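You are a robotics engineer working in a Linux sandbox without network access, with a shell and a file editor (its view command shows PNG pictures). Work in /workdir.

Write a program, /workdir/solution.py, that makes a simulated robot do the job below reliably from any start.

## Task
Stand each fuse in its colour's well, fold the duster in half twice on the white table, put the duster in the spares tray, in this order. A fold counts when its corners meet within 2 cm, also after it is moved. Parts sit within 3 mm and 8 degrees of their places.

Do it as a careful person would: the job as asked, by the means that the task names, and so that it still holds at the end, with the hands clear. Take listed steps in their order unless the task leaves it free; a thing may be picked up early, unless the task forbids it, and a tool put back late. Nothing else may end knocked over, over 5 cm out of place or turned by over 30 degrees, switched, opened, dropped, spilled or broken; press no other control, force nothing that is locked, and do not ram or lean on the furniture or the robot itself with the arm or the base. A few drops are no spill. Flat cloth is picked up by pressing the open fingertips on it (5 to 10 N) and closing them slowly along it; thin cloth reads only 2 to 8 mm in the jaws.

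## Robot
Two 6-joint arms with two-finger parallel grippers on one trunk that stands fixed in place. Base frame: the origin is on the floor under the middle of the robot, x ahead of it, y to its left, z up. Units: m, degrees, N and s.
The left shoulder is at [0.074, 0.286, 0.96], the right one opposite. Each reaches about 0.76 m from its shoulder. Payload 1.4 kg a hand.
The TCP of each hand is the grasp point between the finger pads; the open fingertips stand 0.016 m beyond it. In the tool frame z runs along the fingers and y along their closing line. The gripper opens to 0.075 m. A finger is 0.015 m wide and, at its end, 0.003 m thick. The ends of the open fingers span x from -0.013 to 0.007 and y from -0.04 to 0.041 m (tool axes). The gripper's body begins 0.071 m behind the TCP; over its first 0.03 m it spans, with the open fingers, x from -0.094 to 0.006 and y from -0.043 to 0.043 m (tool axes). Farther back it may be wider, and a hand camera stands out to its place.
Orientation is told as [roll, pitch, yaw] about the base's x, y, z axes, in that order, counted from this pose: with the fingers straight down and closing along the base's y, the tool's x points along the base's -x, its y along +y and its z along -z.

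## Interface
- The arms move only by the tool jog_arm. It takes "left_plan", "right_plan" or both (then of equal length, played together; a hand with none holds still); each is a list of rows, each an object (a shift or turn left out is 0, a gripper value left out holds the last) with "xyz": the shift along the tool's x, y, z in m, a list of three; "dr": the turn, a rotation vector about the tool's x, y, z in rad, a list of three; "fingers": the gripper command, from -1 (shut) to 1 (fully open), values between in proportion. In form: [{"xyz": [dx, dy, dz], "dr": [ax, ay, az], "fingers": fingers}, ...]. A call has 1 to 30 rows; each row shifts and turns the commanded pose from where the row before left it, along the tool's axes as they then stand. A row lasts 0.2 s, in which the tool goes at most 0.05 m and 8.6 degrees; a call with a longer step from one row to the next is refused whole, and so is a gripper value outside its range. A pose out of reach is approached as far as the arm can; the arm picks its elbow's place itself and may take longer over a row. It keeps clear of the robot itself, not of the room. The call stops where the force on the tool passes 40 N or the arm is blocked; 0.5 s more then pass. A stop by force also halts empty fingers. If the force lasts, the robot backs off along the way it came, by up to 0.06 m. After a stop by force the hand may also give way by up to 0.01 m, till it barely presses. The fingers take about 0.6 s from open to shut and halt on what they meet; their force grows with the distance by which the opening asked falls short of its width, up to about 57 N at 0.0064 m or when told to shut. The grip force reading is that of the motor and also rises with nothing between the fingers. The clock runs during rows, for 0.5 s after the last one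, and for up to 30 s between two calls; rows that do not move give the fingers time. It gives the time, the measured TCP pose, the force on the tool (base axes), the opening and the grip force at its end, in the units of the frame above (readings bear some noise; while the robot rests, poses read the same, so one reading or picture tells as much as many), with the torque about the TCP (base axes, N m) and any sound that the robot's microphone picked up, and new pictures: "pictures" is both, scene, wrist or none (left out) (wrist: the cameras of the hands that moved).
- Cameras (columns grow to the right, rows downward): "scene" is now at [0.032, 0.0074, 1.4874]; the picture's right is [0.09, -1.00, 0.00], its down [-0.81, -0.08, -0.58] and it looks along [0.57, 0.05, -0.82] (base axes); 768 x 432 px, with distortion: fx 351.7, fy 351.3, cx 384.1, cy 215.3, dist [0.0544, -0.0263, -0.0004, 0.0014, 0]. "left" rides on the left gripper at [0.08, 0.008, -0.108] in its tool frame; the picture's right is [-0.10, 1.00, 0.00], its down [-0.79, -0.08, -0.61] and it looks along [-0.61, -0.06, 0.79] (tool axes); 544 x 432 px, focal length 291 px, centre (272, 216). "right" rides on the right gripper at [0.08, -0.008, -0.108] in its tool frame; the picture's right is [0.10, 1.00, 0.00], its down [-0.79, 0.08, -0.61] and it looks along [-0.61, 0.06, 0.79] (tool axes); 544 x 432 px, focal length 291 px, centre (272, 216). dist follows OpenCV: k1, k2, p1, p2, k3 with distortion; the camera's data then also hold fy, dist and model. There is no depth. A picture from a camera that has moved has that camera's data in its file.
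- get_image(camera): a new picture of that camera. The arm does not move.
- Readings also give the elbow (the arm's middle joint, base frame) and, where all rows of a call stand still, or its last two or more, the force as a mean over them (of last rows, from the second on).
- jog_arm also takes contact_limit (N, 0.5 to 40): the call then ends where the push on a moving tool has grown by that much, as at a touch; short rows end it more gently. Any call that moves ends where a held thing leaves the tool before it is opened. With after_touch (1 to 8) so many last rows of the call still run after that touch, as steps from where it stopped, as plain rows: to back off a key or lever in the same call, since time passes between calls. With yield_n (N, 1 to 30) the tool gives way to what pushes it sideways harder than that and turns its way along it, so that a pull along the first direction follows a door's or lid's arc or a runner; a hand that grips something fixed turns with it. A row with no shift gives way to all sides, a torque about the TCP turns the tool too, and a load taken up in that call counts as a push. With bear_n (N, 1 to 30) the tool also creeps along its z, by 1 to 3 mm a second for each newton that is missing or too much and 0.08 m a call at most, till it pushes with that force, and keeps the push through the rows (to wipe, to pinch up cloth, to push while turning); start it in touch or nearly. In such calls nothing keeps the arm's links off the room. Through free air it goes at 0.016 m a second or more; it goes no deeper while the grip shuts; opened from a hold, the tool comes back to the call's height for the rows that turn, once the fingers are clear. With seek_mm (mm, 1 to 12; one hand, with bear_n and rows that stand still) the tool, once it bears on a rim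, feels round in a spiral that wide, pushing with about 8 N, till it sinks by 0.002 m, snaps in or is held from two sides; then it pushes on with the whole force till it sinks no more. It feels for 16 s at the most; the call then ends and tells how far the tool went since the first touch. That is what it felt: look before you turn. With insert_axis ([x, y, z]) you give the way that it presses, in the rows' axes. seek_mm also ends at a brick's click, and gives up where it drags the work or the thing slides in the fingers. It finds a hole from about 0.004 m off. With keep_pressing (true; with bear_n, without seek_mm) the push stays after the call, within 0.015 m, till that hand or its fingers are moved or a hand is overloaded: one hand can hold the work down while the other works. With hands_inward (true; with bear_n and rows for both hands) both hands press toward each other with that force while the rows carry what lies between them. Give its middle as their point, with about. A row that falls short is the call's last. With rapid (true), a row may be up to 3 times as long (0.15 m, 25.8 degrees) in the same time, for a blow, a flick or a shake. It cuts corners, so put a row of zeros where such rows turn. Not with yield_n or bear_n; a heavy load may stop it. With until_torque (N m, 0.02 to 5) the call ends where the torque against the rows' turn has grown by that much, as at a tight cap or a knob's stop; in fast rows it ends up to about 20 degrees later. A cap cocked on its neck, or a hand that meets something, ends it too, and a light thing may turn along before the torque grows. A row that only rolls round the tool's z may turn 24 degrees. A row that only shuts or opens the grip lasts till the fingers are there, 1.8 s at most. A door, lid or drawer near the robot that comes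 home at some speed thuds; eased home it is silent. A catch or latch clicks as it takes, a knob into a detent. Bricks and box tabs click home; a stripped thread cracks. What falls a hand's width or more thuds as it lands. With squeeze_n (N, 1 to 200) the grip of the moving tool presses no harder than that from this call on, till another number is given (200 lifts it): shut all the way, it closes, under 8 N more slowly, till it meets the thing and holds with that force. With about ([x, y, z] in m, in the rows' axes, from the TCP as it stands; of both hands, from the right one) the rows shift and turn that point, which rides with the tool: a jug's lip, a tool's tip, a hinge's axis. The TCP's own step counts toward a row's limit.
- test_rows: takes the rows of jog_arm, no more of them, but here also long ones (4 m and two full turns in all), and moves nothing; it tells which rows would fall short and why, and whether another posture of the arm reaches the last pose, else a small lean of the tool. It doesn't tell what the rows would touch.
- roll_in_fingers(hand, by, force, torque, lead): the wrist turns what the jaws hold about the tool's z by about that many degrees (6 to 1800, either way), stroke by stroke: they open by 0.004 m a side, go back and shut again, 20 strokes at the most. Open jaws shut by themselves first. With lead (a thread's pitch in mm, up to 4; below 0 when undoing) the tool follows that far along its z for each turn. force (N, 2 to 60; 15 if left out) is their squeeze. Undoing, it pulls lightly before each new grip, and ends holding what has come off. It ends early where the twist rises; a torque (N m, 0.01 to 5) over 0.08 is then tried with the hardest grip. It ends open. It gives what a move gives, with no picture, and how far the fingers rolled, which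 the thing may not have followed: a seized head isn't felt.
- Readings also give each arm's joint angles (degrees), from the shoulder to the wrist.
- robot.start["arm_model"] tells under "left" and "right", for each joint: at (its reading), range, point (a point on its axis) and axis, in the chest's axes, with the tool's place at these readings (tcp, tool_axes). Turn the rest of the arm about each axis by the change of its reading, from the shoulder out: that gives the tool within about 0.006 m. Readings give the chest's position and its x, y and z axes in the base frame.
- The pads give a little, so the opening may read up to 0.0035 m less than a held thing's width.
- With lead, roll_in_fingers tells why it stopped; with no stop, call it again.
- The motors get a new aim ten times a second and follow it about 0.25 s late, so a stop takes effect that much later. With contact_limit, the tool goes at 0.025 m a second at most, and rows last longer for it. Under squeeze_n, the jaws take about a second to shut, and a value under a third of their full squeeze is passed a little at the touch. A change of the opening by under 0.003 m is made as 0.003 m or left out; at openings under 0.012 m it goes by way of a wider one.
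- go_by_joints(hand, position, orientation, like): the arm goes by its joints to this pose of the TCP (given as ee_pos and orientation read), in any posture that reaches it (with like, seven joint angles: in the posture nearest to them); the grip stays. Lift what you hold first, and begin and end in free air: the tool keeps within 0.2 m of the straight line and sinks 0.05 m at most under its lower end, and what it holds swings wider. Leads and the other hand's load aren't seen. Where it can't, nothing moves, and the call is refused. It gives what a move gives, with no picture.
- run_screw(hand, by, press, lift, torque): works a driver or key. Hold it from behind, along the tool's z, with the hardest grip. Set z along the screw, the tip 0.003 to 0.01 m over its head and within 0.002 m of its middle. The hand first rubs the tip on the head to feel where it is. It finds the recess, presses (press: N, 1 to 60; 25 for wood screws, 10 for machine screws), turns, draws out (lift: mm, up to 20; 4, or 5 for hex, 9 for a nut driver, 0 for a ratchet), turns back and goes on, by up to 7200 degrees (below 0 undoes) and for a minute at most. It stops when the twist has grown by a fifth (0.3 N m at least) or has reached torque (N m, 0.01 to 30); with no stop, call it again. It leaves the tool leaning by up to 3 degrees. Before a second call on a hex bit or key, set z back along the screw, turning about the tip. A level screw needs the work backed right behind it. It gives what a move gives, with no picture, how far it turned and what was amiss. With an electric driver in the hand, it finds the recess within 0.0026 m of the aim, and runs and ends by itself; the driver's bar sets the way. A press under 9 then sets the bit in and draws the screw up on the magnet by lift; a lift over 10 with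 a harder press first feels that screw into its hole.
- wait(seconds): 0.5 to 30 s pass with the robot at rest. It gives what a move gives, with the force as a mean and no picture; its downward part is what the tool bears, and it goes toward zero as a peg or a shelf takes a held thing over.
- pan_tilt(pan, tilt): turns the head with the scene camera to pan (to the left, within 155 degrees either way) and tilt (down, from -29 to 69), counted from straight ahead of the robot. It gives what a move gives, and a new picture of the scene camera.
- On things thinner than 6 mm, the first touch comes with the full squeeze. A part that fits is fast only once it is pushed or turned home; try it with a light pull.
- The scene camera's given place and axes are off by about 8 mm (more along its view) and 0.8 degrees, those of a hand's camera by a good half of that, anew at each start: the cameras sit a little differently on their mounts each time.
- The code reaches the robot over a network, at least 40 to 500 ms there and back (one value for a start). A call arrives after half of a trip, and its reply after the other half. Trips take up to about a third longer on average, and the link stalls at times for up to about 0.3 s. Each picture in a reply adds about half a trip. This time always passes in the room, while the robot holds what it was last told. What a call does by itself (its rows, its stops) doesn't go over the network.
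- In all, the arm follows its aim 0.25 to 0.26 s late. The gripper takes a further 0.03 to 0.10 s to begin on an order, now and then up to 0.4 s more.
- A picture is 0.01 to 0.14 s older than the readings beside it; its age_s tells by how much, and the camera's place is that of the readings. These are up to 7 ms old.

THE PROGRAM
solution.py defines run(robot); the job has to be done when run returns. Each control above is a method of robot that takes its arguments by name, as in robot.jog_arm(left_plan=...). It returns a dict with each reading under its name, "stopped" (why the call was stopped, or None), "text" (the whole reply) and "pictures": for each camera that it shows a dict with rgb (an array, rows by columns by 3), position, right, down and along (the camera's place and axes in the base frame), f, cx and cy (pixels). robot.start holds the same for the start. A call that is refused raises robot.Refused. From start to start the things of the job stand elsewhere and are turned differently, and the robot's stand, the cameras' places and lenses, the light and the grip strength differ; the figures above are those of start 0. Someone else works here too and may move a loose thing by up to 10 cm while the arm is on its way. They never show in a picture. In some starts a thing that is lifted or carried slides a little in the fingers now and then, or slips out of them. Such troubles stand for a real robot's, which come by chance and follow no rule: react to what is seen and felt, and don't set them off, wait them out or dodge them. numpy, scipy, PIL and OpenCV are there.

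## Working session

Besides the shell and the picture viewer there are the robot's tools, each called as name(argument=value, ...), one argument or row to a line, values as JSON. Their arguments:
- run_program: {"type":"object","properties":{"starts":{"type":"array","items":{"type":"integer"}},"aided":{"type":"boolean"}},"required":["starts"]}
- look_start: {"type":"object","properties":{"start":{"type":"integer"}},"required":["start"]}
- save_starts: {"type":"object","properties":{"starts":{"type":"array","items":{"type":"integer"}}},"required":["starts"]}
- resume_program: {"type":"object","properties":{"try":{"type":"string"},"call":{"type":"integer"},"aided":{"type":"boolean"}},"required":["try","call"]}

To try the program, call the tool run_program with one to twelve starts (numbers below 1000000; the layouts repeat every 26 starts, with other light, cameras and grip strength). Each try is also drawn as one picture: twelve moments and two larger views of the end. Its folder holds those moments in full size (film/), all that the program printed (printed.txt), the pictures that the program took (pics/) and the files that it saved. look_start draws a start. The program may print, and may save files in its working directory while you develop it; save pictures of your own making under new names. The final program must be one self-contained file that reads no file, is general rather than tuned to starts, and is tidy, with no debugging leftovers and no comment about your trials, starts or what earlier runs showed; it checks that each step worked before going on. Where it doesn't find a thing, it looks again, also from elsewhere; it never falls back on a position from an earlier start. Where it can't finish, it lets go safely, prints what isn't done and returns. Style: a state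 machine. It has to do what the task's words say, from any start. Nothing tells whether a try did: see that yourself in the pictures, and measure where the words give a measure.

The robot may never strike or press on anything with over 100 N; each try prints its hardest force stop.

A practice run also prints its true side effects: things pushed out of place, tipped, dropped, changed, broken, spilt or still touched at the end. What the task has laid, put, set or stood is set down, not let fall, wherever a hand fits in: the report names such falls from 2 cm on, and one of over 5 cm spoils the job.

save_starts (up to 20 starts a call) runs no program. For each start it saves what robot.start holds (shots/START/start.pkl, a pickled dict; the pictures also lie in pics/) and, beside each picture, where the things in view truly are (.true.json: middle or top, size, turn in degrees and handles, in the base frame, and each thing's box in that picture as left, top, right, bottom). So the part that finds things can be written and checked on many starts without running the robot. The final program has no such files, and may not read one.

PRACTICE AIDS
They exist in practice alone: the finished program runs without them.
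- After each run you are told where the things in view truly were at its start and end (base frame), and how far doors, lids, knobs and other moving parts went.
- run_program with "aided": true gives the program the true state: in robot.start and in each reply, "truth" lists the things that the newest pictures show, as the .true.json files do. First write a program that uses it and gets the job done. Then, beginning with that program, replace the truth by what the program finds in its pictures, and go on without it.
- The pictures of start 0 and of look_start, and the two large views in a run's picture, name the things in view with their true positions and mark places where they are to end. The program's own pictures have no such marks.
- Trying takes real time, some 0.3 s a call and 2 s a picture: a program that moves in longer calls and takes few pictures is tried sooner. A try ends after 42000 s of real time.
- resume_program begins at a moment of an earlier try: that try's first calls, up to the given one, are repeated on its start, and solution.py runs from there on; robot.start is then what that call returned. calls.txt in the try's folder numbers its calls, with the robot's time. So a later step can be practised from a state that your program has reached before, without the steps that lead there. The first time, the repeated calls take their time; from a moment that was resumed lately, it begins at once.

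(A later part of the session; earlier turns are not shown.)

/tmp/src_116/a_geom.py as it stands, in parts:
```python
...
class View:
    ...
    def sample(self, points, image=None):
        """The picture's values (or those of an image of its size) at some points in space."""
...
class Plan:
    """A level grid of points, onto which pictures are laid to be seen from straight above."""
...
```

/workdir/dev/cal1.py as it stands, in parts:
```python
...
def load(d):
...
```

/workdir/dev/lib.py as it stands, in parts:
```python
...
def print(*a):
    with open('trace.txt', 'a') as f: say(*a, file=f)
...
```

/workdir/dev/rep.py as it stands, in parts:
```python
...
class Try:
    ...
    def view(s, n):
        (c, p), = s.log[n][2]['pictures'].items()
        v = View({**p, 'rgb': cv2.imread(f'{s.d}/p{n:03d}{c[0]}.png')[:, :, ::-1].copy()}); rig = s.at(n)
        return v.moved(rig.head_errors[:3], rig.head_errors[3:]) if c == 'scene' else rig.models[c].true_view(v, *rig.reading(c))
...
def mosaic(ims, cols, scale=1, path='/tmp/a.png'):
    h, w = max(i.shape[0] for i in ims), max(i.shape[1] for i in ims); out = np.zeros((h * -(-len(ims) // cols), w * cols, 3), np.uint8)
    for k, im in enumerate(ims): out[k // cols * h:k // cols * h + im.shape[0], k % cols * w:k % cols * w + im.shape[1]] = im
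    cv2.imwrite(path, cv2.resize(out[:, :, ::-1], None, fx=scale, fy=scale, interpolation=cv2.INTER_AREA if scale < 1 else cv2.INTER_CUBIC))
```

run_program(
  starts=[1301,1303,1304,1305,1306,1308,1335,1337,1338,1340,1344,1345],
  aided=true,
)

```text
start 1301: the program ran to its end; ended at 160 s after 77 calls; force stops 0; side effects: none; picture: runs/117_start1301/film.png
truly, at the start (base frame, m): green spare fuse middle [0.306, -0.33, 0.769], turned -76.0 degrees; red spare fuse middle [0.301, -0.127, 0.769], turned -52.0 degrees; blue spare fuse middle [0.342, -0.467, 0.769], turned -68.0 degrees; yellow spare fuse middle [0.304, -0.233, 0.769], turned -93.0 degrees; white spare fuse middle [0.323, -0.42, 0.769], turned -92.0 degrees; duster middle [0.469, 0.184, 0.762], its own corners [[0.407, 0.269, 0.741], [0.392, 0.139, 0.768], [0.453, 0.082, 0.741], [0.573, 0.306, 0.741]], 29% lying open; white table top [0.533, -0.021, 0.74], turned -81.0 degrees; spares tray top [0.574, -0.318, 0.744], turned -81.0 degrees; spares tray middle [0.544, -0.323, 0.755], turned -81.0 degrees
truly, at the end (base frame, m): green spare fuse middle [0.306, -0.33, 0.769], turned -76.0 degrees; red spare fuse middle [0.301, -0.127, 0.769], turned -52.0 degrees; blue spare fuse middle [0.342, -0.467, 0.769], turned -68.0 degrees; yellow spare fuse middle [0.304, -0.233, 0.769], turned -93.0 degrees; white spare fuse middle [0.323, -0.42, 0.769], turned -92.0 degrees; duster middle [0.434, 0.214, 0.742], its own corners [[0.364, 0.405, 0.745], [0.33, 0.044, 0.753], [0.329, 0.034, 0.741], [0.36, 0.405, 0.741]], 52% lying open; white table top [0.533, -0.021, 0.74], turned -81.0 degrees; spares tray top [0.574, -0.318, 0.744], turned -81.0 degrees; spares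 tray middle [0.544, -0.323, 0.755], turned -81.0 degrees
Not done: stand the fuses in their wells; fold the duster twice; put the duster in the tray

start 1303: the program ran to its end; ended at 173 s after 91 calls; force stops 0; side effects: none; picture: runs/117_start1303/film.png
truly, at the start (base frame, m): green spare fuse middle [0.298, -0.284, 0.769], turned -94.0 degrees; red spare fuse middle [0.269, -0.168, 0.769], turned -86.0 degrees; blue spare fuse middle [0.311, -0.423, 0.769], turned -100.0 degrees; yellow spare fuse middle [0.285, -0.218, 0.769], turned -92.0 degrees; white spare fuse middle [0.3, -0.333, 0.769], turned -75.0 degrees; duster middle [0.479, 0.199, 0.762], its own corners [[0.423, 0.288, 0.741], [0.398, 0.16, 0.768], [0.455, 0.098, 0.741], [0.592, 0.312, 0.741]], 29% lying open; white table top [0.527, -0.01, 0.74], turned -86.0 degrees; spares tray top [0.545, -0.31, 0.744], turned -86.0 degrees; spares tray middle [0.514, -0.312, 0.755], turned -86.0 degrees
truly, at the end (base frame, m): green spare fuse middle [0.298, -0.284, 0.769], turned -94.0 degrees; red spare fuse middle [0.269, -0.168, 0.769], turned -86.0 degrees; blue spare fuse middle [0.311, -0.423, 0.769], turned -100.0 degrees; yellow spare fuse middle [0.285, -0.218, 0.769], turned -92.0 degrees; white spare fuse middle [0.3, -0.333, 0.769], turned -75.0 degrees; duster middle [0.426, 0.227, 0.742], its own corners [[0.365, 0.418, 0.758], [0.314, 0.057, 0.75], [0.313, 0.05, 0.741], [0.359, 0.422, 0.741]], 51% lying open; white table top [0.527, -0.01, 0.74], turned -86.0 degrees; spares tray top [0.545, -0.31, 0.744], turned -86.0 degrees; spares tray middle [0.514, -0.312, 0.755], turned -86.0 degrees
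Not done: stand the fuses in their wells; fold the duster twice; put the duster in the tray

start 1304: the program ran to its end; ended at 146 s after 77 calls; force stops 0; side effects: none; picture: runs/117_start1304/film.png
truly, at the start (base frame, m): green spare fuse middle [0.323, -0.283, 0.769], turned -110.0 degrees; red spare fuse middle [0.284, -0.19, 0.769], turned -66.0 degrees; blue spare fuse middle [0.373, -0.461, 0.769], turned -56.0 degrees; yellow spare fuse middle [0.292, -0.111, 0.769], turned -104.0 degrees; white spare fuse middle [0.33, -0.337, 0.769], turned -80.0 degrees; duster middle [0.428, 0.215, 0.762], its own corners [[0.36, 0.296, 0.741], [0.353, 0.166, 0.768], [0.418, 0.112, 0.741], [0.524, 0.343, 0.741]], 29% lying open; white table top [0.504, 0.014, 0.74], turned -78.0 degrees; spares tray top [0.563, -0.28, 0.744], turned -78.0 degrees; spares tray middle [0.532, -0.286, 0.755], turned -78.0 degrees
truly, at the end (base frame, m): green spare fuse middle [0.323, -0.283, 0.769], turned -110.0 degrees; red spare fuse middle [0.284, -0.19, 0.769], turned -66.0 degrees; blue spare fuse middle [0.373, -0.461, 0.769], turned -56.0 degrees; yellow spare fuse middle [0.292, -0.111, 0.769], turned -104.0 degrees; white spare fuse middle [0.33, -0.337, 0.769], turned -80.0 degrees; duster middle [0.393, 0.187, 0.742], its own corners [[0.316, 0.376, 0.745], [0.294, 0.009, 0.75], [0.289, 0.006, 0.741], [0.318, 0.379, 0.741]], 51% lying open; white table top [0.504, 0.014, 0.74], turned -78.0 degrees; spares tray top [0.563, -0.28, 0.744], turned -78.0 degrees; spares tray middle [0.532, -0.286, 0.755], turned -78.0 degrees
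Not done: stand the fuses in their wells; fold the duster twice; put the duster in the tray

start 1305: the program ran to its end; ended at 131 s after 71 calls; force stops 0; side effects: none; picture: runs/117_start1305/film.png
truly, at the start (base frame, m): green spare fuse middle [0.278, -0.343, 0.769], turned -86.0 degrees; red spare fuse middle [0.401, -0.155, 0.769], turned -119.0 degrees; blue spare fuse middle [0.302, -0.462, 0.769], turned -82.0 degrees; yellow spare fuse middle [0.286, -0.249, 0.769], turned -69.0 degrees; white spare fuse middle [0.277, -0.414, 0.769], turned -82.0 degrees; duster middle [0.454, 0.16, 0.762], its own corners [[0.396, 0.248, 0.741], [0.374, 0.119, 0.768], [0.433, 0.059, 0.741], [0.563, 0.277, 0.741]], 29% lying open; white table top [0.508, -0.048, 0.74], turned -84.0 degrees; spares tray top [0.534, -0.346, 0.744], turned -84.0 degrees; spares tray middle [0.503, -0.35, 0.755], turned -84.0 degrees
truly, at the end (base frame, m): green spare fuse middle [0.278, -0.343, 0.769], turned -86.0 degrees; red spare fuse middle [0.401, -0.155, 0.769], turned -119.0 degrees; blue spare fuse middle [0.302, -0.462, 0.769], turned -82.0 degrees; yellow spare fuse middle [0.286, -0.249, 0.769], turned -69.0 degrees; white spare fuse middle [0.277, -0.414, 0.769], turned -82.0 degrees; duster middle [0.523, 0.175, 0.747], its own corners [[0.447, 0.315, 0.747], [0.371, -0.013, 0.742], [0.685, -0.003, 0.743], [0.681, 0.37, 0.743]], 78% lying open; white table top [0.508, -0.048, 0.74], turned -84.0 degrees; spares tray top [0.534, -0.346, 0.744], turned -84.0 degrees; spares tray middle [0.503, -0.35, 0.755], turned -84.0 degrees
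Not done: stand the fuses in their wells; fold the duster twice; put the duster in the tray

start 1306: the program ran to its end; ended at 158 s after 84 calls; force stops 0; side effects: none; picture: runs/117_start1306/film.png
truly, at the start (base frame, m): green spare fuse middle [0.244, -0.33, 0.769], turned -75.0 degrees; red spare fuse middle [0.279, -0.18, 0.769], turned -113.0 degrees; blue spare fuse middle [0.249, -0.452, 0.769], turned -67.0 degrees; yellow spare fuse middle [0.251, -0.22, 0.769], turned -80.0 degrees; white spare fuse middle [0.25, -0.405, 0.769], turned -85.0 degrees; duster middle [0.451, 0.155, 0.762], its own corners [[0.396, 0.244, 0.741], [0.37, 0.117, 0.768], [0.426, 0.054, 0.741], [0.565, 0.267, 0.741]], 29% lying open; white table top [0.497, -0.055, 0.74], turned -86.0 degrees; spares tray top [0.511, -0.355, 0.744], turned -86.0 degrees; spares tray middle [0.48, -0.357, 0.755], turned -86.0 degrees
truly, at the end (base frame, m): green spare fuse middle [0.244, -0.33, 0.769], turned -75.0 degrees; red spare fuse middle [0.279, -0.18, 0.769], turned -113.0 degrees; blue spare fuse middle [0.249, -0.452, 0.769], turned -67.0 degrees; yellow spare fuse middle [0.251, -0.22, 0.769], turned -80.0 degrees; white spare fuse middle [0.25, -0.405, 0.769], turned -85.0 degrees; duster middle [0.454, 0.217, 0.742], its own corners [[0.404, 0.406, 0.744], [0.342, 0.044, 0.75], [0.338, 0.044, 0.741], [0.391, 0.415, 0.741]], 50% lying open; white table top [0.497, -0.055, 0.74], turned -86.0 degrees; spares tray top [0.511, -0.355, 0.744], turned -86.0 degrees; spares tray middle [0.48, -0.357, 0.755], turned -86.0 degrees
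Not done: stand the fuses in their wells; fold the duster twice; put the duster in the tray

start 1308: the program ran to its end; ended at 150 s after 81 calls; force stops 0; side effects: none; picture: runs/117_start1308/film.png
truly, at the start (base frame, m): green spare fuse middle [0.317, -0.218, 0.769], turned -60.0 degrees; red spare fuse middle [0.285, -0.092, 0.769], turned -85.0 degrees; blue spare fuse middle [0.364, -0.336, 0.769], turned -61.0 degrees; yellow spare fuse middle [0.292, -0.139, 0.769], turned -83.0 degrees; white spare fuse middle [0.337, -0.283, 0.769], turned -91.0 degrees; duster middle [0.402, 0.316, 0.762], its own corners [[0.329, 0.391, 0.741], [0.331, 0.261, 0.768], [0.4, 0.212, 0.741], [0.488, 0.45, 0.741]], 29% lying open; white table top [0.493, 0.121, 0.74], turned -74.0 degrees; spares tray top [0.575, -0.167, 0.744], turned -74.0 degrees; spares tray middle [0.545, -0.176, 0.755], turned -74.0 degrees
truly, at the end (base frame, m): green spare fuse middle [0.317, -0.218, 0.769], turned -60.0 degrees; red spare fuse middle [0.285, -0.092, 0.769], turned -85.0 degrees; blue spare fuse middle [0.364, -0.336, 0.769], turned -61.0 degrees; yellow spare fuse middle [0.292, -0.139, 0.769], turned -83.0 degrees; white spare fuse middle [0.337, -0.283, 0.769], turned -91.0 degrees; duster middle [0.439, 0.211, 0.742], its own corners [[0.376, 0.385, 0.759], [0.347, 0.03, 0.751], [0.344, 0.025, 0.741], [0.353, 0.399, 0.741]], 51% lying open; white table top [0.493, 0.121, 0.74], turned -74.0 degrees; spares tray top [0.575, -0.167, 0.744], turned -74.0 degrees; spares tray middle [0.545, -0.176, 0.755], turned -74.0 degrees
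Not done: stand the fuses in their wells; fold the duster twice; put the duster in the tray

start 1335: the program ran to its end; ended at 151 s after 78 calls; force stops 0; side effects: none; picture: runs/117_start1335/film.png
truly, at the start (base frame, m): green spare fuse middle [0.271, -0.331, 0.769], turned -81.0 degrees; red spare fuse middle [0.283, -0.128, 0.769], turned -116.0 degrees; blue spare fuse middle [0.303, -0.453, 0.769], turned -103.0 degrees; yellow spare fuse middle [0.26, -0.198, 0.769], turned -113.0 degrees; white spare fuse middle [0.3, -0.408, 0.769], turned -74.0 degrees; duster middle [0.437, 0.182, 0.762], its own corners [[0.376, 0.267, 0.741], [0.359, 0.138, 0.768], [0.42, 0.08, 0.741], [0.542, 0.303, 0.741]], 29% lying open; white table top [0.5, -0.024, 0.74], turned -82.0 degrees; spares tray top [0.538, -0.321, 0.744], turned -82.0 degrees; spares tray middle [0.507, -0.326, 0.755], turned -82.0 degrees
truly, at the end (base frame, m): green spare fuse middle [0.271, -0.331, 0.769], turned -81.0 degrees; red spare fuse middle [0.283, -0.128, 0.769], turned -116.0 degrees; blue spare fuse middle [0.303, -0.453, 0.769], turned -103.0 degrees; yellow spare fuse middle [0.26, -0.198, 0.769], turned -113.0 degrees; white spare fuse middle [0.3, -0.408, 0.769], turned -74.0 degrees; duster middle [0.445, 0.208, 0.742], its own corners [[0.383, 0.397, 0.755], [0.336, 0.035, 0.75], [0.332, 0.034, 0.741], [0.382, 0.395, 0.751]], 51% lying open; white table top [0.5, -0.024, 0.74], turned -82.0 degrees; spares tray top [0.538, -0.321, 0.744], turned -82.0 degrees; spares tray middle [0.507, -0.326, 0.755], turned -82.0 degrees
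Not done: stand the fuses in their wells; fold the duster twice; put the duster in the tray

start 1337: the program ran to its end; ended at 147 s after 78 calls; force stops 0; side effects: none; picture: runs/117_start1337/film.png
truly, at the start (base frame, m): green spare fuse middle [0.34, -0.308, 0.769], turned -90.0 degrees; red spare fuse middle [0.375, -0.114, 0.769], turned -90.0 degrees; blue spare fuse middle [0.396, -0.472, 0.769], turned -76.0 degrees; yellow spare fuse middle [0.33, -0.229, 0.769], turned -88.0 degrees; white spare fuse middle [0.348, -0.383, 0.769], turned -77.0 degrees; duster middle [0.446, 0.207, 0.762], its own corners [[0.376, 0.285, 0.741], [0.373, 0.155, 0.768], [0.44, 0.104, 0.741], [0.538, 0.338, 0.741]], 29% lying open; white table top [0.529, 0.009, 0.74], turned -76.0 degrees; spares tray top [0.597, -0.283, 0.744], turned -76.0 degrees; spares tray middle [0.567, -0.291, 0.755], turned -76.0 degrees
truly, at the end (base frame, m): green spare fuse middle [0.34, -0.308, 0.769], turned -90.0 degrees; red spare fuse middle [0.375, -0.114, 0.769], turned -90.0 degrees; blue spare fuse middle [0.396, -0.472, 0.769], turned -76.0 degrees; yellow spare fuse middle [0.33, -0.229, 0.769], turned -88.0 degrees; white spare fuse middle [0.348, -0.383, 0.769], turned -77.0 degrees; duster middle [0.43, 0.215, 0.742], its own corners [[0.391, 0.409, 0.745], [0.312, 0.055, 0.751], [0.31, 0.042, 0.741], [0.374, 0.401, 0.751]], 51% lying open; white table top [0.529, 0.009, 0.74], turned -76.0 degrees; spares tray top [0.597, -0.283, 0.744], turned -76.0 degrees; spares tray middle [0.567, -0.291, 0.755], turned -76.0 degrees
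Not done: stand the fuses in their wells; fold the duster twice; put the duster in the tray

start 1338: the program ran to its end; ended at 180 s after 80 calls; force stops 0; side effects: none; picture: runs/117_start1338/film.png
truly, at the start (base frame, m): green spare fuse middle [0.278, -0.248, 0.769], turned -93.0 degrees; red spare fuse middle [0.289, -0.133, 0.769], turned -97.0 degrees; blue spare fuse middle [0.327, -0.425, 0.769], turned -71.0 degrees; yellow spare fuse middle [0.294, -0.201, 0.769], turned -89.0 degrees; white spare fuse middle [0.289, -0.311, 0.769], turned -88.0 degrees; duster middle [0.431, 0.251, 0.762], its own corners [[0.367, 0.334, 0.741], [0.355, 0.205, 0.768], [0.417, 0.148, 0.741], [0.533, 0.374, 0.741]], 29% lying open; white table top [0.499, 0.047, 0.74], turned -80.0 degrees; spares tray top [0.545, -0.249, 0.744], turned -80.0 degrees; spares tray middle [0.514, -0.254, 0.755], turned -80.0 degrees
truly, at the end (base frame, m): green spare fuse middle [0.278, -0.248, 0.769], turned -93.0 degrees; red spare fuse middle [0.289, -0.133, 0.769], turned -97.0 degrees; blue spare fuse middle [0.327, -0.425, 0.769], turned -71.0 degrees; yellow spare fuse middle [0.294, -0.201, 0.769], turned -89.0 degrees; white spare fuse middle [0.289, -0.311, 0.769], turned -88.0 degrees; duster middle [0.479, 0.179, 0.742], its own corners [[0.439, 0.37, 0.742], [0.364, 0.014, 0.753], [0.359, 0.007, 0.741], [0.424, 0.362, 0.752]], 51% lying open; white table top [0.499, 0.047, 0.74], turned -80.0 degrees; spares tray top [0.545, -0.249, 0.744], turned -80.0 degrees; spares tray middle [0.514, -0.254, 0.755], turned -80.0 degrees
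Not done: stand the fuses in their wells; fold the duster twice; put the duster in the tray

start 1340: the program ran to its end; ended at 147 s after 79 calls; force stops 0; side effects: none; picture: runs/117_start1340/film.png
truly, at the start (base frame, m): green spare fuse middle [0.334, -0.312, 0.769], turned -83.0 degrees; red spare fuse middle [0.346, -0.11, 0.769], turned -68.0 degrees; blue spare fuse middle [0.347, -0.473, 0.769], turned -62.0 degrees; yellow spare fuse middle [0.302, -0.183, 0.769], turned -58.0 degrees; white spare fuse middle [0.328, -0.248, 0.769], turned -64.0 degrees; duster middle [0.449, 0.201, 0.762], its own corners [[0.383, 0.283, 0.741], [0.373, 0.154, 0.768], [0.437, 0.098, 0.741], [0.548, 0.327, 0.741]], 29% lying open; white table top [0.521, -0.001, 0.74], turned -79.0 degrees; spares tray top [0.574, -0.296, 0.744], turned -79.0 degrees; spares tray middle [0.543, -0.302, 0.755], turned -79.0 degrees
truly, at the end (base frame, m): green spare fuse middle [0.334, -0.312, 0.769], turned -83.0 degrees; red spare fuse middle [0.346, -0.11, 0.769], turned -68.0 degrees; blue spare fuse middle [0.347, -0.473, 0.769], turned -62.0 degrees; yellow spare fuse middle [0.302, -0.183, 0.769], turned -58.0 degrees; white spare fuse middle [0.328, -0.248, 0.769], turned -64.0 degrees; duster middle [0.41, 0.179, 0.742], its own corners [[0.346, 0.37, 0.755], [0.301, 0.008, 0.75], [0.298, 0.003, 0.741], [0.349, 0.367, 0.75]], 51% lying open; white table top [0.521, -0.001, 0.74], turned -79.0 degrees; spares tray top [0.574, -0.296, 0.744], turned -79.0 degrees; spares tray middle [0.543, -0.302, 0.755], turned -79.0 degrees
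Not done: stand the fuses in their wells; fold the duster twice; put the duster in the tray

start 1344: the program ran to its end; ended at 208 s after 99 calls; force stops 0; side effects: none; picture: runs/117_start1344/film.png
truly, at the start (base frame, m): green spare fuse middle [0.299, -0.283, 0.769], turned -80.0 degrees; red spare fuse middle [0.252, -0.119, 0.769], turned -88.0 degrees; blue spare fuse middle [0.326, -0.393, 0.769], turned -78.0 degrees; yellow spare fuse middle [0.278, -0.201, 0.769], turned -99.0 degrees; white spare fuse middle [0.311, -0.342, 0.769], turned -83.0 degrees; duster middle [0.422, 0.238, 0.762], its own corners [[0.356, 0.319, 0.741], [0.347, 0.189, 0.768], [0.411, 0.135, 0.741], [0.52, 0.364, 0.741]], 29% lying open; white table top [0.496, 0.036, 0.74], turned -79.0 degrees; spares tray top [0.551, -0.259, 0.744], turned -79.0 degrees; spares tray middle [0.521, -0.265, 0.755], turned -79.0 degrees
truly, at the end (base frame, m): green spare fuse middle [0.299, -0.283, 0.769], turned -80.0 degrees; red spare fuse middle [0.252, -0.119, 0.769], turned -88.0 degrees; blue spare fuse middle [0.326, -0.393, 0.769], turned -78.0 degrees; yellow spare fuse middle [0.278, -0.201, 0.769], turned -99.0 degrees; white spare fuse middle [0.311, -0.342, 0.769], turned -83.0 degrees; duster middle [0.405, 0.18, 0.742], its own corners [[0.354, 0.372, 0.757], [0.284, 0.016, 0.749], [0.278, 0.012, 0.741], [0.358, 0.369, 0.751]], 52% lying open; white table top [0.496, 0.036, 0.74], turned -79.0 degrees; spares tray top [0.551, -0.259, 0.744], turned -79.0 degrees; spares tray middle [0.521, -0.265, 0.755], turned -79.0 degrees
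Not done: stand the fuses in their wells; fold the duster twice; put the duster in the tray

start 1345: the program ran to its end; ended at 199 s after 94 calls; force stops 0; side effects: none; picture: runs/117_start1345/film.png
truly, at the start (base frame, m): green spare fuse middle [0.291, -0.306, 0.769], turned -87.0 degrees; red spare fuse middle [0.353, -0.138, 0.769], turned -96.0 degrees; blue spare fuse middle [0.422, -0.507, 0.769], turned -84.0 degrees; yellow spare fuse middle [0.283, -0.181, 0.769], turned -100.0 degrees; white spare fuse middle [0.318, -0.396, 0.769], turned -75.0 degrees; duster middle [0.466, 0.178, 0.762], its own corners [[0.407, 0.265, 0.741], [0.388, 0.136, 0.768], [0.448, 0.077, 0.741], [0.573, 0.297, 0.741]], 29% lying open; white table top [0.525, -0.028, 0.74], turned -83.0 degrees; spares tray top [0.558, -0.326, 0.744], turned -83.0 degrees; spares tray middle [0.527, -0.33, 0.755], turned -83.0 degrees
truly, at the end (base frame, m): green spare fuse middle [0.291, -0.306, 0.769], turned -87.0 degrees; red spare fuse middle [0.353, -0.138, 0.769], turned -96.0 degrees; blue spare fuse middle [0.422, -0.507, 0.769], turned -84.0 degrees; yellow spare fuse middle [0.283, -0.181, 0.769], turned -100.0 degrees; white spare fuse middle [0.318, -0.396, 0.769], turned -75.0 degrees; duster middle [0.376, 0.182, 0.742], its own corners [[0.304, 0.369, 0.755], [0.275, 0.005, 0.749], [0.27, 0.003, 0.741], [0.305, 0.364, 0.75]], 51% lying open; white table top [0.525, -0.028, 0.74], turned -83.0 degrees; spares tray top [0.558, -0.326, 0.744], turned -83.0 degrees; spares tray middle [0.527, -0.33, 0.755], turned -83.0 degrees
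Not done: stand the fuses in their wells; fold the duster twice; put the duster in the tray
```

```bash
cd /workdir && R=$(ls runs | tail -1 | cut -c1-3) && python dev/f30.py $R >/dev/null; python -c "
import numpy as np; np.set_printoptions(linewidth=200,suppress=True); print(np.load('/tmp/f30.npy').astype(int))"; python dev/f23.py $R
```

```text
[[ 117 1301  -10   77   37    0   52    5   -7   -3    1 -171 -152  125   22   24    1   -4   -2    1  374    1]
 [ 117 1303  -13   75   34   10   22    1  -10    2    1 -171 -157  125   26   22    1   -2   -4    1  376    3]
 [ 117 1304  -10   81   37    0   24    7    3   -2    1 -171 -148  125   22   24    1   -1   -5    1  374    1]
 [ 117 1306  -10   73   37    0   17    3   10  -11    1 -171 -156  125   14   22    1    2   -6    1  375    1]
 [ 117 1308  -10   87   43    0   16    8    1   -6    3 -174 -142  125   38   23    1   -2   -6    1  374    1]
 [ 117 1335  -90   78  -43    0   19    1    1   -6   13 -171 -153  125   14   24    5   11    0    1  361    1]
 [ 117 1337  -90   82  -43    0   20    1    1    1   11 -171 -147  125   22   23    7   -1    7    1  367    1]
 [ 117 1338  -90   79  -43    0   19    1   26  -10   12 -171 -149  125   26   23    4   16   -5    1  360    1]
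 [ 117 1340  -90   81  -43    0   18    1   28  -16   10 -171 -149  125   22   25    1   14   -7    1  368    1]
 [ 117 1344  -90   82  -43    0   20    1   28  -11   12 -171 -149  125   26   23    8    6   -2    1  364    2]
 [ 117 1345  -90   77  -43   10   20    1   -6  -18   12 -171 -154  125   22   31    4  -11   -6    1  363    2]]
1301 ValueError('substring not found')
1303 ValueError('substring not found')
1304 ValueError('substring not found')
1305 ValueError('substring not found')
1306 ValueError('substring not found')
1308 ValueError('substring not found')
1335 ValueError('substring not found')
1337 ValueError('substring not found')
1338 ValueError('substring not found')
1340 ValueError('substring not found')
1344 ValueError('substring not found')
1345 ValueError('substring not found')Traceback (most recent call last):
  File "/workdir/dev/f23.py", line 13, in <module>
    K=list(next(iter(R.values()))); X=np.array([[r[k] for k in K] for r in R.values()]); pickle.dump((K,X,list(R)),open('/tmp/f23.pkl','wb'))
           ~~~~^^^^^^^^^^^^^^^^^^
StopIteration
```

```bash
cd /workdir && python dev/f30.py 099 116 | head -20; grep -v "^truly\|^$" runs/117_start1305/printed.txt | cut -c1-220 | head -70
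```

```text
rel bearing yaws lean jaw zspread dx dy z | gap n
left -90 22
[[-90.  72. -43.   0.  18.   1. -13. -16.   1. 356.   1.]
 [-90.  77. -43.   0.  22.   1.  -7. -13.   1. 362.   1.]
 [-90.  82. -43.   0.  24.   4.   7.  -9.   2. 367.   1.]
 [-90.  86. -43.  10.  28.   6.  26.   4.  12. 370.   3.]
 [-90.  87. -39.  30.  43.  11.  35.   8.  14. 370.   4.]]
right -174 4
[[-174. -154.  125.   14.   24.    1.    4.   -4.    1.  359.    1.]
 [-174. -152.  125.   16.   24.    1.    5.   -4.    1.  360.    1.]
 [-174. -147.  125.   22.   25.    2.    8.   -1.    1.  364.    1.]
 [-174. -145.  125.   23.   26.    5.   12.    3.    1.  367.    2.]
 [-174. -144.  125.   24.   26.    6.   13.    4.    1.  368.    2.]]
right -171 18
[[-171. -157.  125.   22.   21.    1.  -15.   -7.    1.  356.    1.]
 [-171. -153.  125.   22.   21.    1.   -7.   -5.    1.  363.    1.]
 [-171. -148.  125.   23.   24.    1.    6.   -2.    1.  367.    2.]
 [-171. -143.  125.   30.   29.    7.   13.    7.    3.  370.    3.]
 [-171. -143.  125.   46.   35.    8.   18.    8.    6.  370.    4.]]
Not done: stand the fuses in their wells; fold the duster twice; put the duster in the tray
```

View /workdir/runs/117_start1305/film.png

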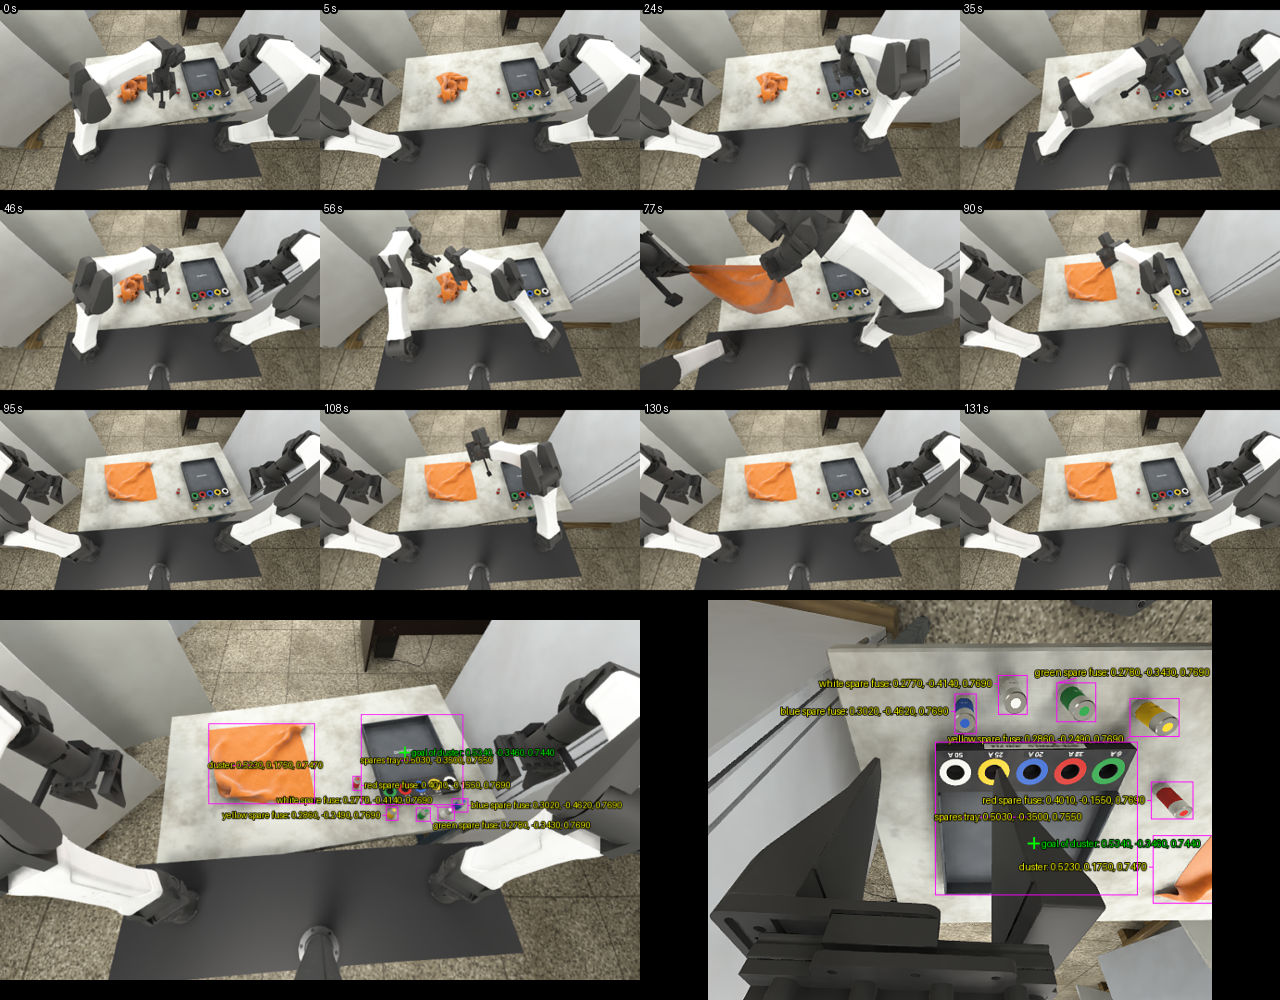

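```bash
cd /workdir && cat src/d_cloth_vision.py; cat dev/rep.py
```

```text
# ------------------------------------------------------------------------------------ the duster

class Corner:
    """A square corner of the duster's outline: its tip, the way that it points, and how plain it is."""

    def __init__(self, tip, bearing, plainness=1.0):
        self.tip, self.bearing, self.plainness = np.asarray(tip, float), float(bearing), plainness

    def inside(self, depth):
        return self.tip - depth * toward(self.bearing)


class Outline:
    """The duster as one picture shows it, laid onto a level plane."""

    def __init__(self, view, middle, half=0.45, cell=0.0015):
        self.plan = Plan(middle, half, cell)
        self.rgb, self.seen = view.sample(self.plan.points), view.shows(self.plan.points, 2)
        red, _, blue = np.moveaxis(view.rgb.astype(np.float32), 2, 0)
        orange = ndimage.binary_dilation(colour_masks(view.rgb)['orange'] & (blue < 0.7 * red))
        warmth = view.sample(self.plan.points, (red - blue) * orange) * self.seen
        plain = cv2.dilate(warmth, np.ones((7, 7), np.uint8))
        labels, _ = ndimage.label((warmth > 0.5 * plain) & (warmth > 25))
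        sizes = np.bincount(labels.ravel(), warmth.ravel() ** 2, minlength=2)[1:]
        self.mask = ndimage.binary_fill_holes(labels == 1 + sizes.argmax())
        self.area = self.mask.sum() * cell ** 2
        rims = cv2.findContours(self.mask.astype(np.uint8), cv2.RETR_EXTERNAL, cv2.CHAIN_APPROX_NONE)[0]
        cells = rims[0][:, 0] if rims else np.zeros((0, 2), int)
        self.rim = self.plan.point(cells)
        self.edge = self.rim[ndimage.binary_erosion(self.seen, iterations=3)[cells[:, 1], cells[:, 0]]]

    def corners(self, side=0.03):
        """The places where two straight edges of this length meet squarely, the plainest first."""
        count, found = int(side / self.plan.cell), []
        if len(self.rim) < 6 * count:
            return found
        before, after = np.roll(self.rim, count, 0) - self.rim, np.roll(self.rim, -count, 0) - self.rim
        bend = np.arctan2(np.cross(before, after)[:, 2], (before * after).sum(1)) % (2 * np.pi)
        for index in np.nonzero((bend == ndimage.minimum_filter1d(bend, count, mode='wrap'))
                                & (bend < 2.2))[0]:
            lines = []
            for way in (-1, 1):
                points = self.rim[(index + way * np.arange(3, count + 1)) % len(self.rim), :2]
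                _, spread, axes = np.linalg.svd(points - points.mean(0), full_matrices=False)
                along = axes[0] * np.sign(axes[0] @ (points[-1] - points[0]))
                lines.append((points.mean(0), along, spread[1] / np.sqrt(len(points))))
            (first, one, rough), (second, other, rougher) = lines
            angle = np.degrees(np.arccos(np.clip(one @ other, -1, 1)))
            if abs(angle - 90) < 35:
                tip = first + one * np.linalg.solve(np.array([one, -other]).T, second - first)[0]
                tip = at_level(tip, self.rim[0, 2])
                misfit = np.array([(angle - 90) / 20, rough / 0.0012, rougher / 0.0012,
                                   gap(tip, self.rim[index]) / 0.006])
                found.append(Corner(tip, heading(-one - other), np.exp(-0.5 * misfit @ misfit)))
        return sorted(found, key=lambda corner: -corner.plainness)

    def plainest_pair(self):
        """The two plainest corners that may share an edge and that the hands get at, or None."""
        pairs = [dict(zip(HANDS, sorted(pair, key=lambda corner: -corner.tip[1])))
                 for pair in itertools.combinations(self.corners(), 2)
                 if gap(pair[0].tip, pair[1].tip) < DUSTER_SIDE + 0.03]
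        pairs = [pair for pair in pairs
                 if all(abs(heading(pair[hand].tip - ARM_BASE[hand])) < 62 for hand in HANDS)]
        return max(pairs, default=None, key=lambda pair: np.prod([c.plainness for c in pair.values()]))

    def square_corner(self, guess, play=0):
        """The corner near a guess and turned from it by no more than play (degrees), or None."""
        fits = [self.fitted(Corner(guess.tip, guess.bearing + by)) for by in range(-play, play + 1, 3)]
        return max(filter(None, fits), default=None,
                   key=lambda corner: corner.plainness - 0.005 * abs(corner.bearing - guess.bearing))

    def fitted(self, guess, reach=0.045):
        """The corner near a guess, as its two edges place it, even if its tip is bent; or None."""
        rim = self.edge[np.linalg.norm(flat(self.edge - guess.tip), axis=1) < reach]
        if len(rim) < 20:
            return None
        tip = rim[np.argmax(rim @ toward(guess.bearing))]
        normals, scatters, lengths = (toward(guess.bearing + 45), toward(guess.bearing - 45)), [], []
        for _ in range(2):
            for normal, along in (normals, normals[::-1]):
                out, back = (self.edge - tip) @ normal, (tip - self.edge) @ along
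                edge = out[(back > 0.008) & (back < 0.032) & (np.abs(out) < 0.014)]
                if len(edge) < 0.012 / self.plan.cell:
                    return None
                shift = np.median(edge)
                tip = tip + shift * normal
                scatters.append(np.median(np.abs(edge - shift)))
                lengths.append(np.exp(-((out - shift)[(back > 0) & (back < 0.07)] / 0.003) ** 2).sum())
        plainness = sum(lengths[2:]) * self.plan.cell / 0.14
        return Corner(tip, guess.bearing, plainness) if max(scatters[2:]) < 0.003 else None

    def farthest(self, bearing):
        return Corner(self.rim[np.argmax(self.rim @ toward(bearing))], bearing)

    def border(self, point, bearing):
        """Where the cloth ends, going from a point on it along a bearing; None if that isn't seen."""
        way = Frame(point, bearing)
        depth, left = way.local(self.edge)
        ahead = depth[(np.abs(left) < 0.015) & (depth > 0)]
        return way.point(np.median(ahead), 0) if len(ahead) else None

    def across(self, point, bearing):
        """How long the cloth is along a bearing, through a point on it; None if that isn't seen."""
        ends = [self.border(point, bearing + by) for by in (0, 180)]
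        return None if any(end is None for end in ends) else gap(*ends)

    def left_end(self, yaw):
        """The near left corner of a strip that is turned near to a yaw, as its edges place it."""
        tip = Frame(self.farthest(yaw + 135).tip, yaw)
        points = [self.border(tip.point(depth, left), yaw + by) for depth, left, by in (
            (0.045, -0.04, 90), (0.15, -0.04, 90), (0.04, -0.11, 180), (0.04, -0.03, 180))]
        if any(point is None for point in points):
            return tip
        yaw = (heading(points[1] - points[0]) + heading(points[3] - points[2]) - 90) / 2
        end = Frame((points[0] + points[1]) / 2, yaw)
        return Frame(end.point(end.local(points[3])[0], 0), yaw)

    def box(self, yaw):
        """The rectangle that fits, turned near to a yaw: its near right corner, depth and width."""
        yaw += wrapped(cv2.minAreaRect(self.rim[:, :2].astype(np.float32))[2] - yaw, 90)
        middle = Frame(self.plan.points[self.mask].mean(0), yaw)
        local = middle.local(self.rim)
        (near, far), (right, left) = [
            [np.median(out[(way * out > 0) & (np.abs(along) <= 0.7 * np.abs(along).max())])
             for way in (-1, 1)] for out, along in (local, local[::-1])]
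        return Frame(middle.point(near, right), yaw), far - near, left - right


def jaws(point, axes, opening, rise):
    """The point between the fingertips, and their axes, where the lower one is over a point."""
    return point + axes[:, 1] * (opening + 0.0046) / 2 + rise * UP, axes


class Pinch:
    """A way of taking flat cloth: one fingertip pins it down while the outer one sweeps in to it.

    outer is 1 for the finger on the hand's left, -1 for the other, and 0 if both are to sweep."""
    OPENING, FORCE = 0.052, 7

    def __init__(self, hand, pin, yaw, outer, layers=1):
        self.thickness = layers * PRESSED_LAYER
        self.pin, self.yaw, self.outer = pin + self.thickness * UP, yaw, outer
        for self.lean in range(0, 51, 2):
            spots = self.spot(self.OPENING), self.spot(self.OPENING, 0.025), self.spot(0.02)
            if all(reachable(hand, *tips_at(*spot), elbow=30) for spot in spots):
                break

    def spot(self, opening, rise=0.0):
        """The point between the fingertips, and axes tilted to keep the outer one on the table."""
        span = opening + 0.0046
        tilt = min(np.degrees((self.thickness + 0.00125) / span) - 1, 11)
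        axes = stance(self.yaw, self.lean, self.outer * tilt)
        return self.pin + self.outer * axes[:, 1] * span / 2 + rise * UP, axes


"""Offline access to a try: T = Try(run, start); T.view(n), T.corners(n), T.tips(hand, n), T.job(state)"""
import glob, re, pickle, sys, os
src = ''.join(open(f).read() for f in sorted(glob.glob('/workdir/src/[a-y]_*.py'))) + open('/workdir/dev/wrap.py').read()
exec(src, globals())
def note(*a): pass
class Try:
    def __init__(s, run, start):
        s.d = f'/workdir/runs/{int(run):03d}_start{start}'; s.start = start; s.run = run
        s.log = pickle.load(open(s.d + '/log.pkl', 'rb')); s.trace = open(s.d + '/trace.txt').read(); s.lines = s.trace.split('\n')
        s.states = [l.split() for l in open(s.d + '/states.txt')]
        s.rig = Rig.__new__(Rig); s.rig.__dict__.update(_load(s.states[-1][2])[2])
    def job(s, name, k=0):
        j = Job.__new__(Job); j.__dict__.update(_load([r for r in s.states if r[1] == name][k][2])[1]); j.rig = s.rig; return j
    def at(s, n):
        r = {}
        for k in range(max(1, n - 6), n + 1): r.update(s.log.get(k, (0, 0, {}))[2])
        s.rig.reply = r; return s.rig
    def view(s, n):
        (c, p), = s.log[n][2]['pictures'].items()
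        v = View({**p, 'rgb': cv2.imread(f'{s.d}/p{n:03d}{c[0]}.png')[:, :, ::-1].copy()}); rig = s.at(n)
        return v.moved(rig.head_errors[:3], rig.head_errors[3:]) if c == 'scene' else rig.models[c].true_view(v, *rig.reading(c))
    def corners(s, n):
        for k in range(n, 0, -1):
            for t in s.log.get(k, (0, 0, {}))[2].get('truth') or []:
                if t['name'] == 'duster': return np.array(t['own_corners'])
    def pics(s, pattern, cam='', nth=0):
        """Pictures before and after the line."""
        i = [i for i, l in enumerate(s.lines) if re.search(pattern, l)][nth]
        P = [(j, int(m[1])) for j, l in enumerate(s.lines) for m in [re.match(r'\s*#(\d+) pic ' + cam, l)] if m]
        return [n for j, n in P if j < i], [n for j, n in P if j > i]
def tries(*runs):
    for run in runs:
        for d in sorted(glob.glob(f'/workdir/runs/{int(run):03d}_start*'), key=lambda d: int(d.split('start')[-1])):
            if os.path.exists(d + '/log.pkl'): yield Try(run, int(d.split('start')[-1]))
mm = lambda v: np.round(1e3 * np.asarray(v, float)).astype(int)
def mosaic(ims, cols, scale=1, path='/tmp/a.png'):
    h, w = max(i.shape[0] for i in ims), max(i.shape[1] for i in ims); out = np.zeros((h * -(-len(ims) // cols), w * cols, 3), np.uint8)
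    for k, im in enumerate(ims): out[k // cols * h:k // cols * h + im.shape[0], k % cols * w:k % cols * w + im.shape[1]] = im
    cv2.imwrite(path, cv2.resize(out[:, :, ::-1], None, fx=scale, fy=scale, interpolation=cv2.INTER_AREA if scale < 1 else cv2.INTER_CUBIC))
```

```bash
cd /workdir && grep -v "^ *#" runs/117_start1305/trace.txt | cut -c1-200 | sed -n '/choose_places/,$p' | head -60; ls runs/117_start1305/p*.png | tr '\n' ' ' | sed 's/runs.117_start1305.//g'
```

```text
p003s.png p004s.png p006r.png p008r.png p010r.png p012r.png p014r.png p016r.png p018r.png p021l.png p023l.png p025l.png p027l.png p029l.png p031s.png p033l.png p034r.png p049s.png p051l.png p052r.png p054l.png p055r.png p060s.png p062l.png p063r.png p065l.png p066r.png p071s.png 
```

```bash
cd /workdir && tail -60 runs/117_start1305/trace.txt | cut -c1-200; cat > /tmp/v.py <<'E'
exec(open('/workdir/dev/rep.py').read())
T=Try(117,1305)
ims=[]
for n in (31,49,60):
    v=T.view(n); ims.append(v.sample(Plan([0.5,0.17,0.74],0.27,0.00125).points).astype(np.uint8))
for n in (33,34,51,52,54,55): ims.append(T.view(n).rgb)
mosaic(ims,3,0.8)
E
python /tmp/v.py
```

```text
calibrated 0.7608 (5, 3, 3, 3, 5, 5, 5, 5, 5, 5) [0.3765 -0.3548 0.7634] 5.934
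#30 t=50 survey_fuses
#30 t=50 choose_places
bench [0.3 0.18 0.7412] 2 [0.385 0.08 0.7412]
#30 t=50 survey_duster
  #31 pic scene
TRUTH [[396 248 1] [374 119 28] [433 59 1] [563 277 1]] top 78 | 0-3 [-168 -23 0] 1-2 [-57 62 27] 2-3 [-138 -213 0] spread 254
survey [0.4091 0.0683 0.7412] 7.667 size 0.2015 0.1779 1.081
#31 t=50 pinch_heap
  #33 pic left
  corner left ([549.6 283.4 741.2], [-14 -7 0], 0, 0.7966)
  #34 pic right
  corner right ([424.6 68.5 741.2], [-8 -0 0], 9, 0.6844)
TRUTH [[396 248 1] [374 119 28] [434 57 1] [563 277 1]] top 78 | 0-3 [-168 -23 0] 1-2 [-58 64 27] 2-3 [-137 -215 0] spread 255
   arrive {left: [-2.181 -0.9181 -1.5151], right: [-3.2275 -0.0877 -9.4621]} ([0.1 -0.1 0.1], [0.7 -0.5 -0.5])
TRUTH [[396 248 1] [374 119 28] [433 59 1] [563 277 1]] top 78 | 0-3 [-168 -23 0] 1-2 [-57 62 27] 2-3 [-138 -213 0] spread 254
   arrive {left: [1.9605 -0.8777 0.8205], right: [1.6267 2.5972 6.9772]} ([0 0.3 -0.1], [-0.7 0.3 0])
TRUTH [[396 248 1] [375 119 28] [433 58 1] [564 277 1]] top 78 | 0-3 [-169 -23 0] 1-2 [-56 63 27] 2-3 [-139 -214 0] spread 255
   pressed {left: ([-7.2 3 -6.6], 7.6), right: ([-4.7 -0.9 -2], 5.6)}
   pressed {left: ([-6.3 2.9 -6.9], 8.3), right: ([-4.7 -0.9 -2.1], 5.5)}
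TRUTH [[398 249 1] [374 120 28] [434 61 23] [568 277 14]] top 74 | 0-3 [-171 -22 -13] 1-2 [-58 61 5] 2-3 [-141 -211 9] spread 254
   closed {left: (1.9, 0, [3 1 -0]), right: (2.5, 14, [-6 2 -0])}
#40 t=70 lift_heap
TRUTH [[398 249 1] [374 120 28] [437 64 54] [565 277 33]] top 74 | 0-3 [-168 -22 -32] 1-2 [-61 58 -26] 2-3 [-135 -208 21] spread 249
TRUTH [[399 250 1] [360 118 8] [469 30 184] [483 330 178]] top 190 | 0-3 [-87 -77 -177] 1-2 [-106 92 -176] 2-3 [-24 -299 6] spread 300
#42 t=73 spread
TRUTH [[302 350 86] [264 7 117] [317 2 417] [317 356 422]] top 422 | 0-3 [-15 -5 -336] 1-2 [-53 7 -300] 2-3 [-12 -354 -5] spread 481
TRUTH [[446 315 7] [371 -13 2] [639 4 77] [649 358 64]] top 77 | 0-3 [-204 -36 -57] 1-2 [-268 -8 -75] 2-3 [-22 -353 13] spread 468
TRUTH [[447 315 7] [371 -13 2] [685 -3 2] [681 370 3]] top 46 | 0-3 [-236 -47 4] 1-2 [-314 1 0] 2-3 [-9 -373 -1] spread 493
TRUTH [[447 315 7] [371 -13 2] [685 -3 3] [681 370 3]] top 46 | 0-3 [-236 -47 4] 1-2 [-314 1 -1] 2-3 [-9 -373 0] spread 493
#46 t=86 survey_duster
  #49 pic scene
survey [0.3735 0.0067 0.7412] 2.951 size 0.333 0.3361 0.9899
#49 t=95 pinch_heap
  #51 pic left
  corner left ([672 369 734.3], [-14 -16 0], -3, 0.915)
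  #52 pic right
  corner right None
  #54 pic left
  corner left ([672.7 371.6 734.3], [-13 -14 0], -3, 0.9259)
  #55 pic right
  corner right None
#55 t=102 drop_step
#57 t=105 survey_duster
  #60 pic scene
survey [0.3735 0.0066 0.7412] 2.936 size 0.3329 0.3361 0.9903
#60 t=113 pinch_heap
  #62 pic left
  corner left ([671.5 369.4 734.3], [-14 -16 0], -3, 0.9057)
  #63 pic right
  corner right None
  #65 pic left
  corner left ([673.1 371.8 734.3], [-12 -13 0], -3, 0.9248)
  #66 pic right
  corner right None
#66 t=120 drop_step
#68 t=123 survey_duster
  #71 pic scene
survey [0.3735 0.0066 0.7412] 2.936 size 0.333 0.3362 0.9902
#71 t=130 pinch_heap
```

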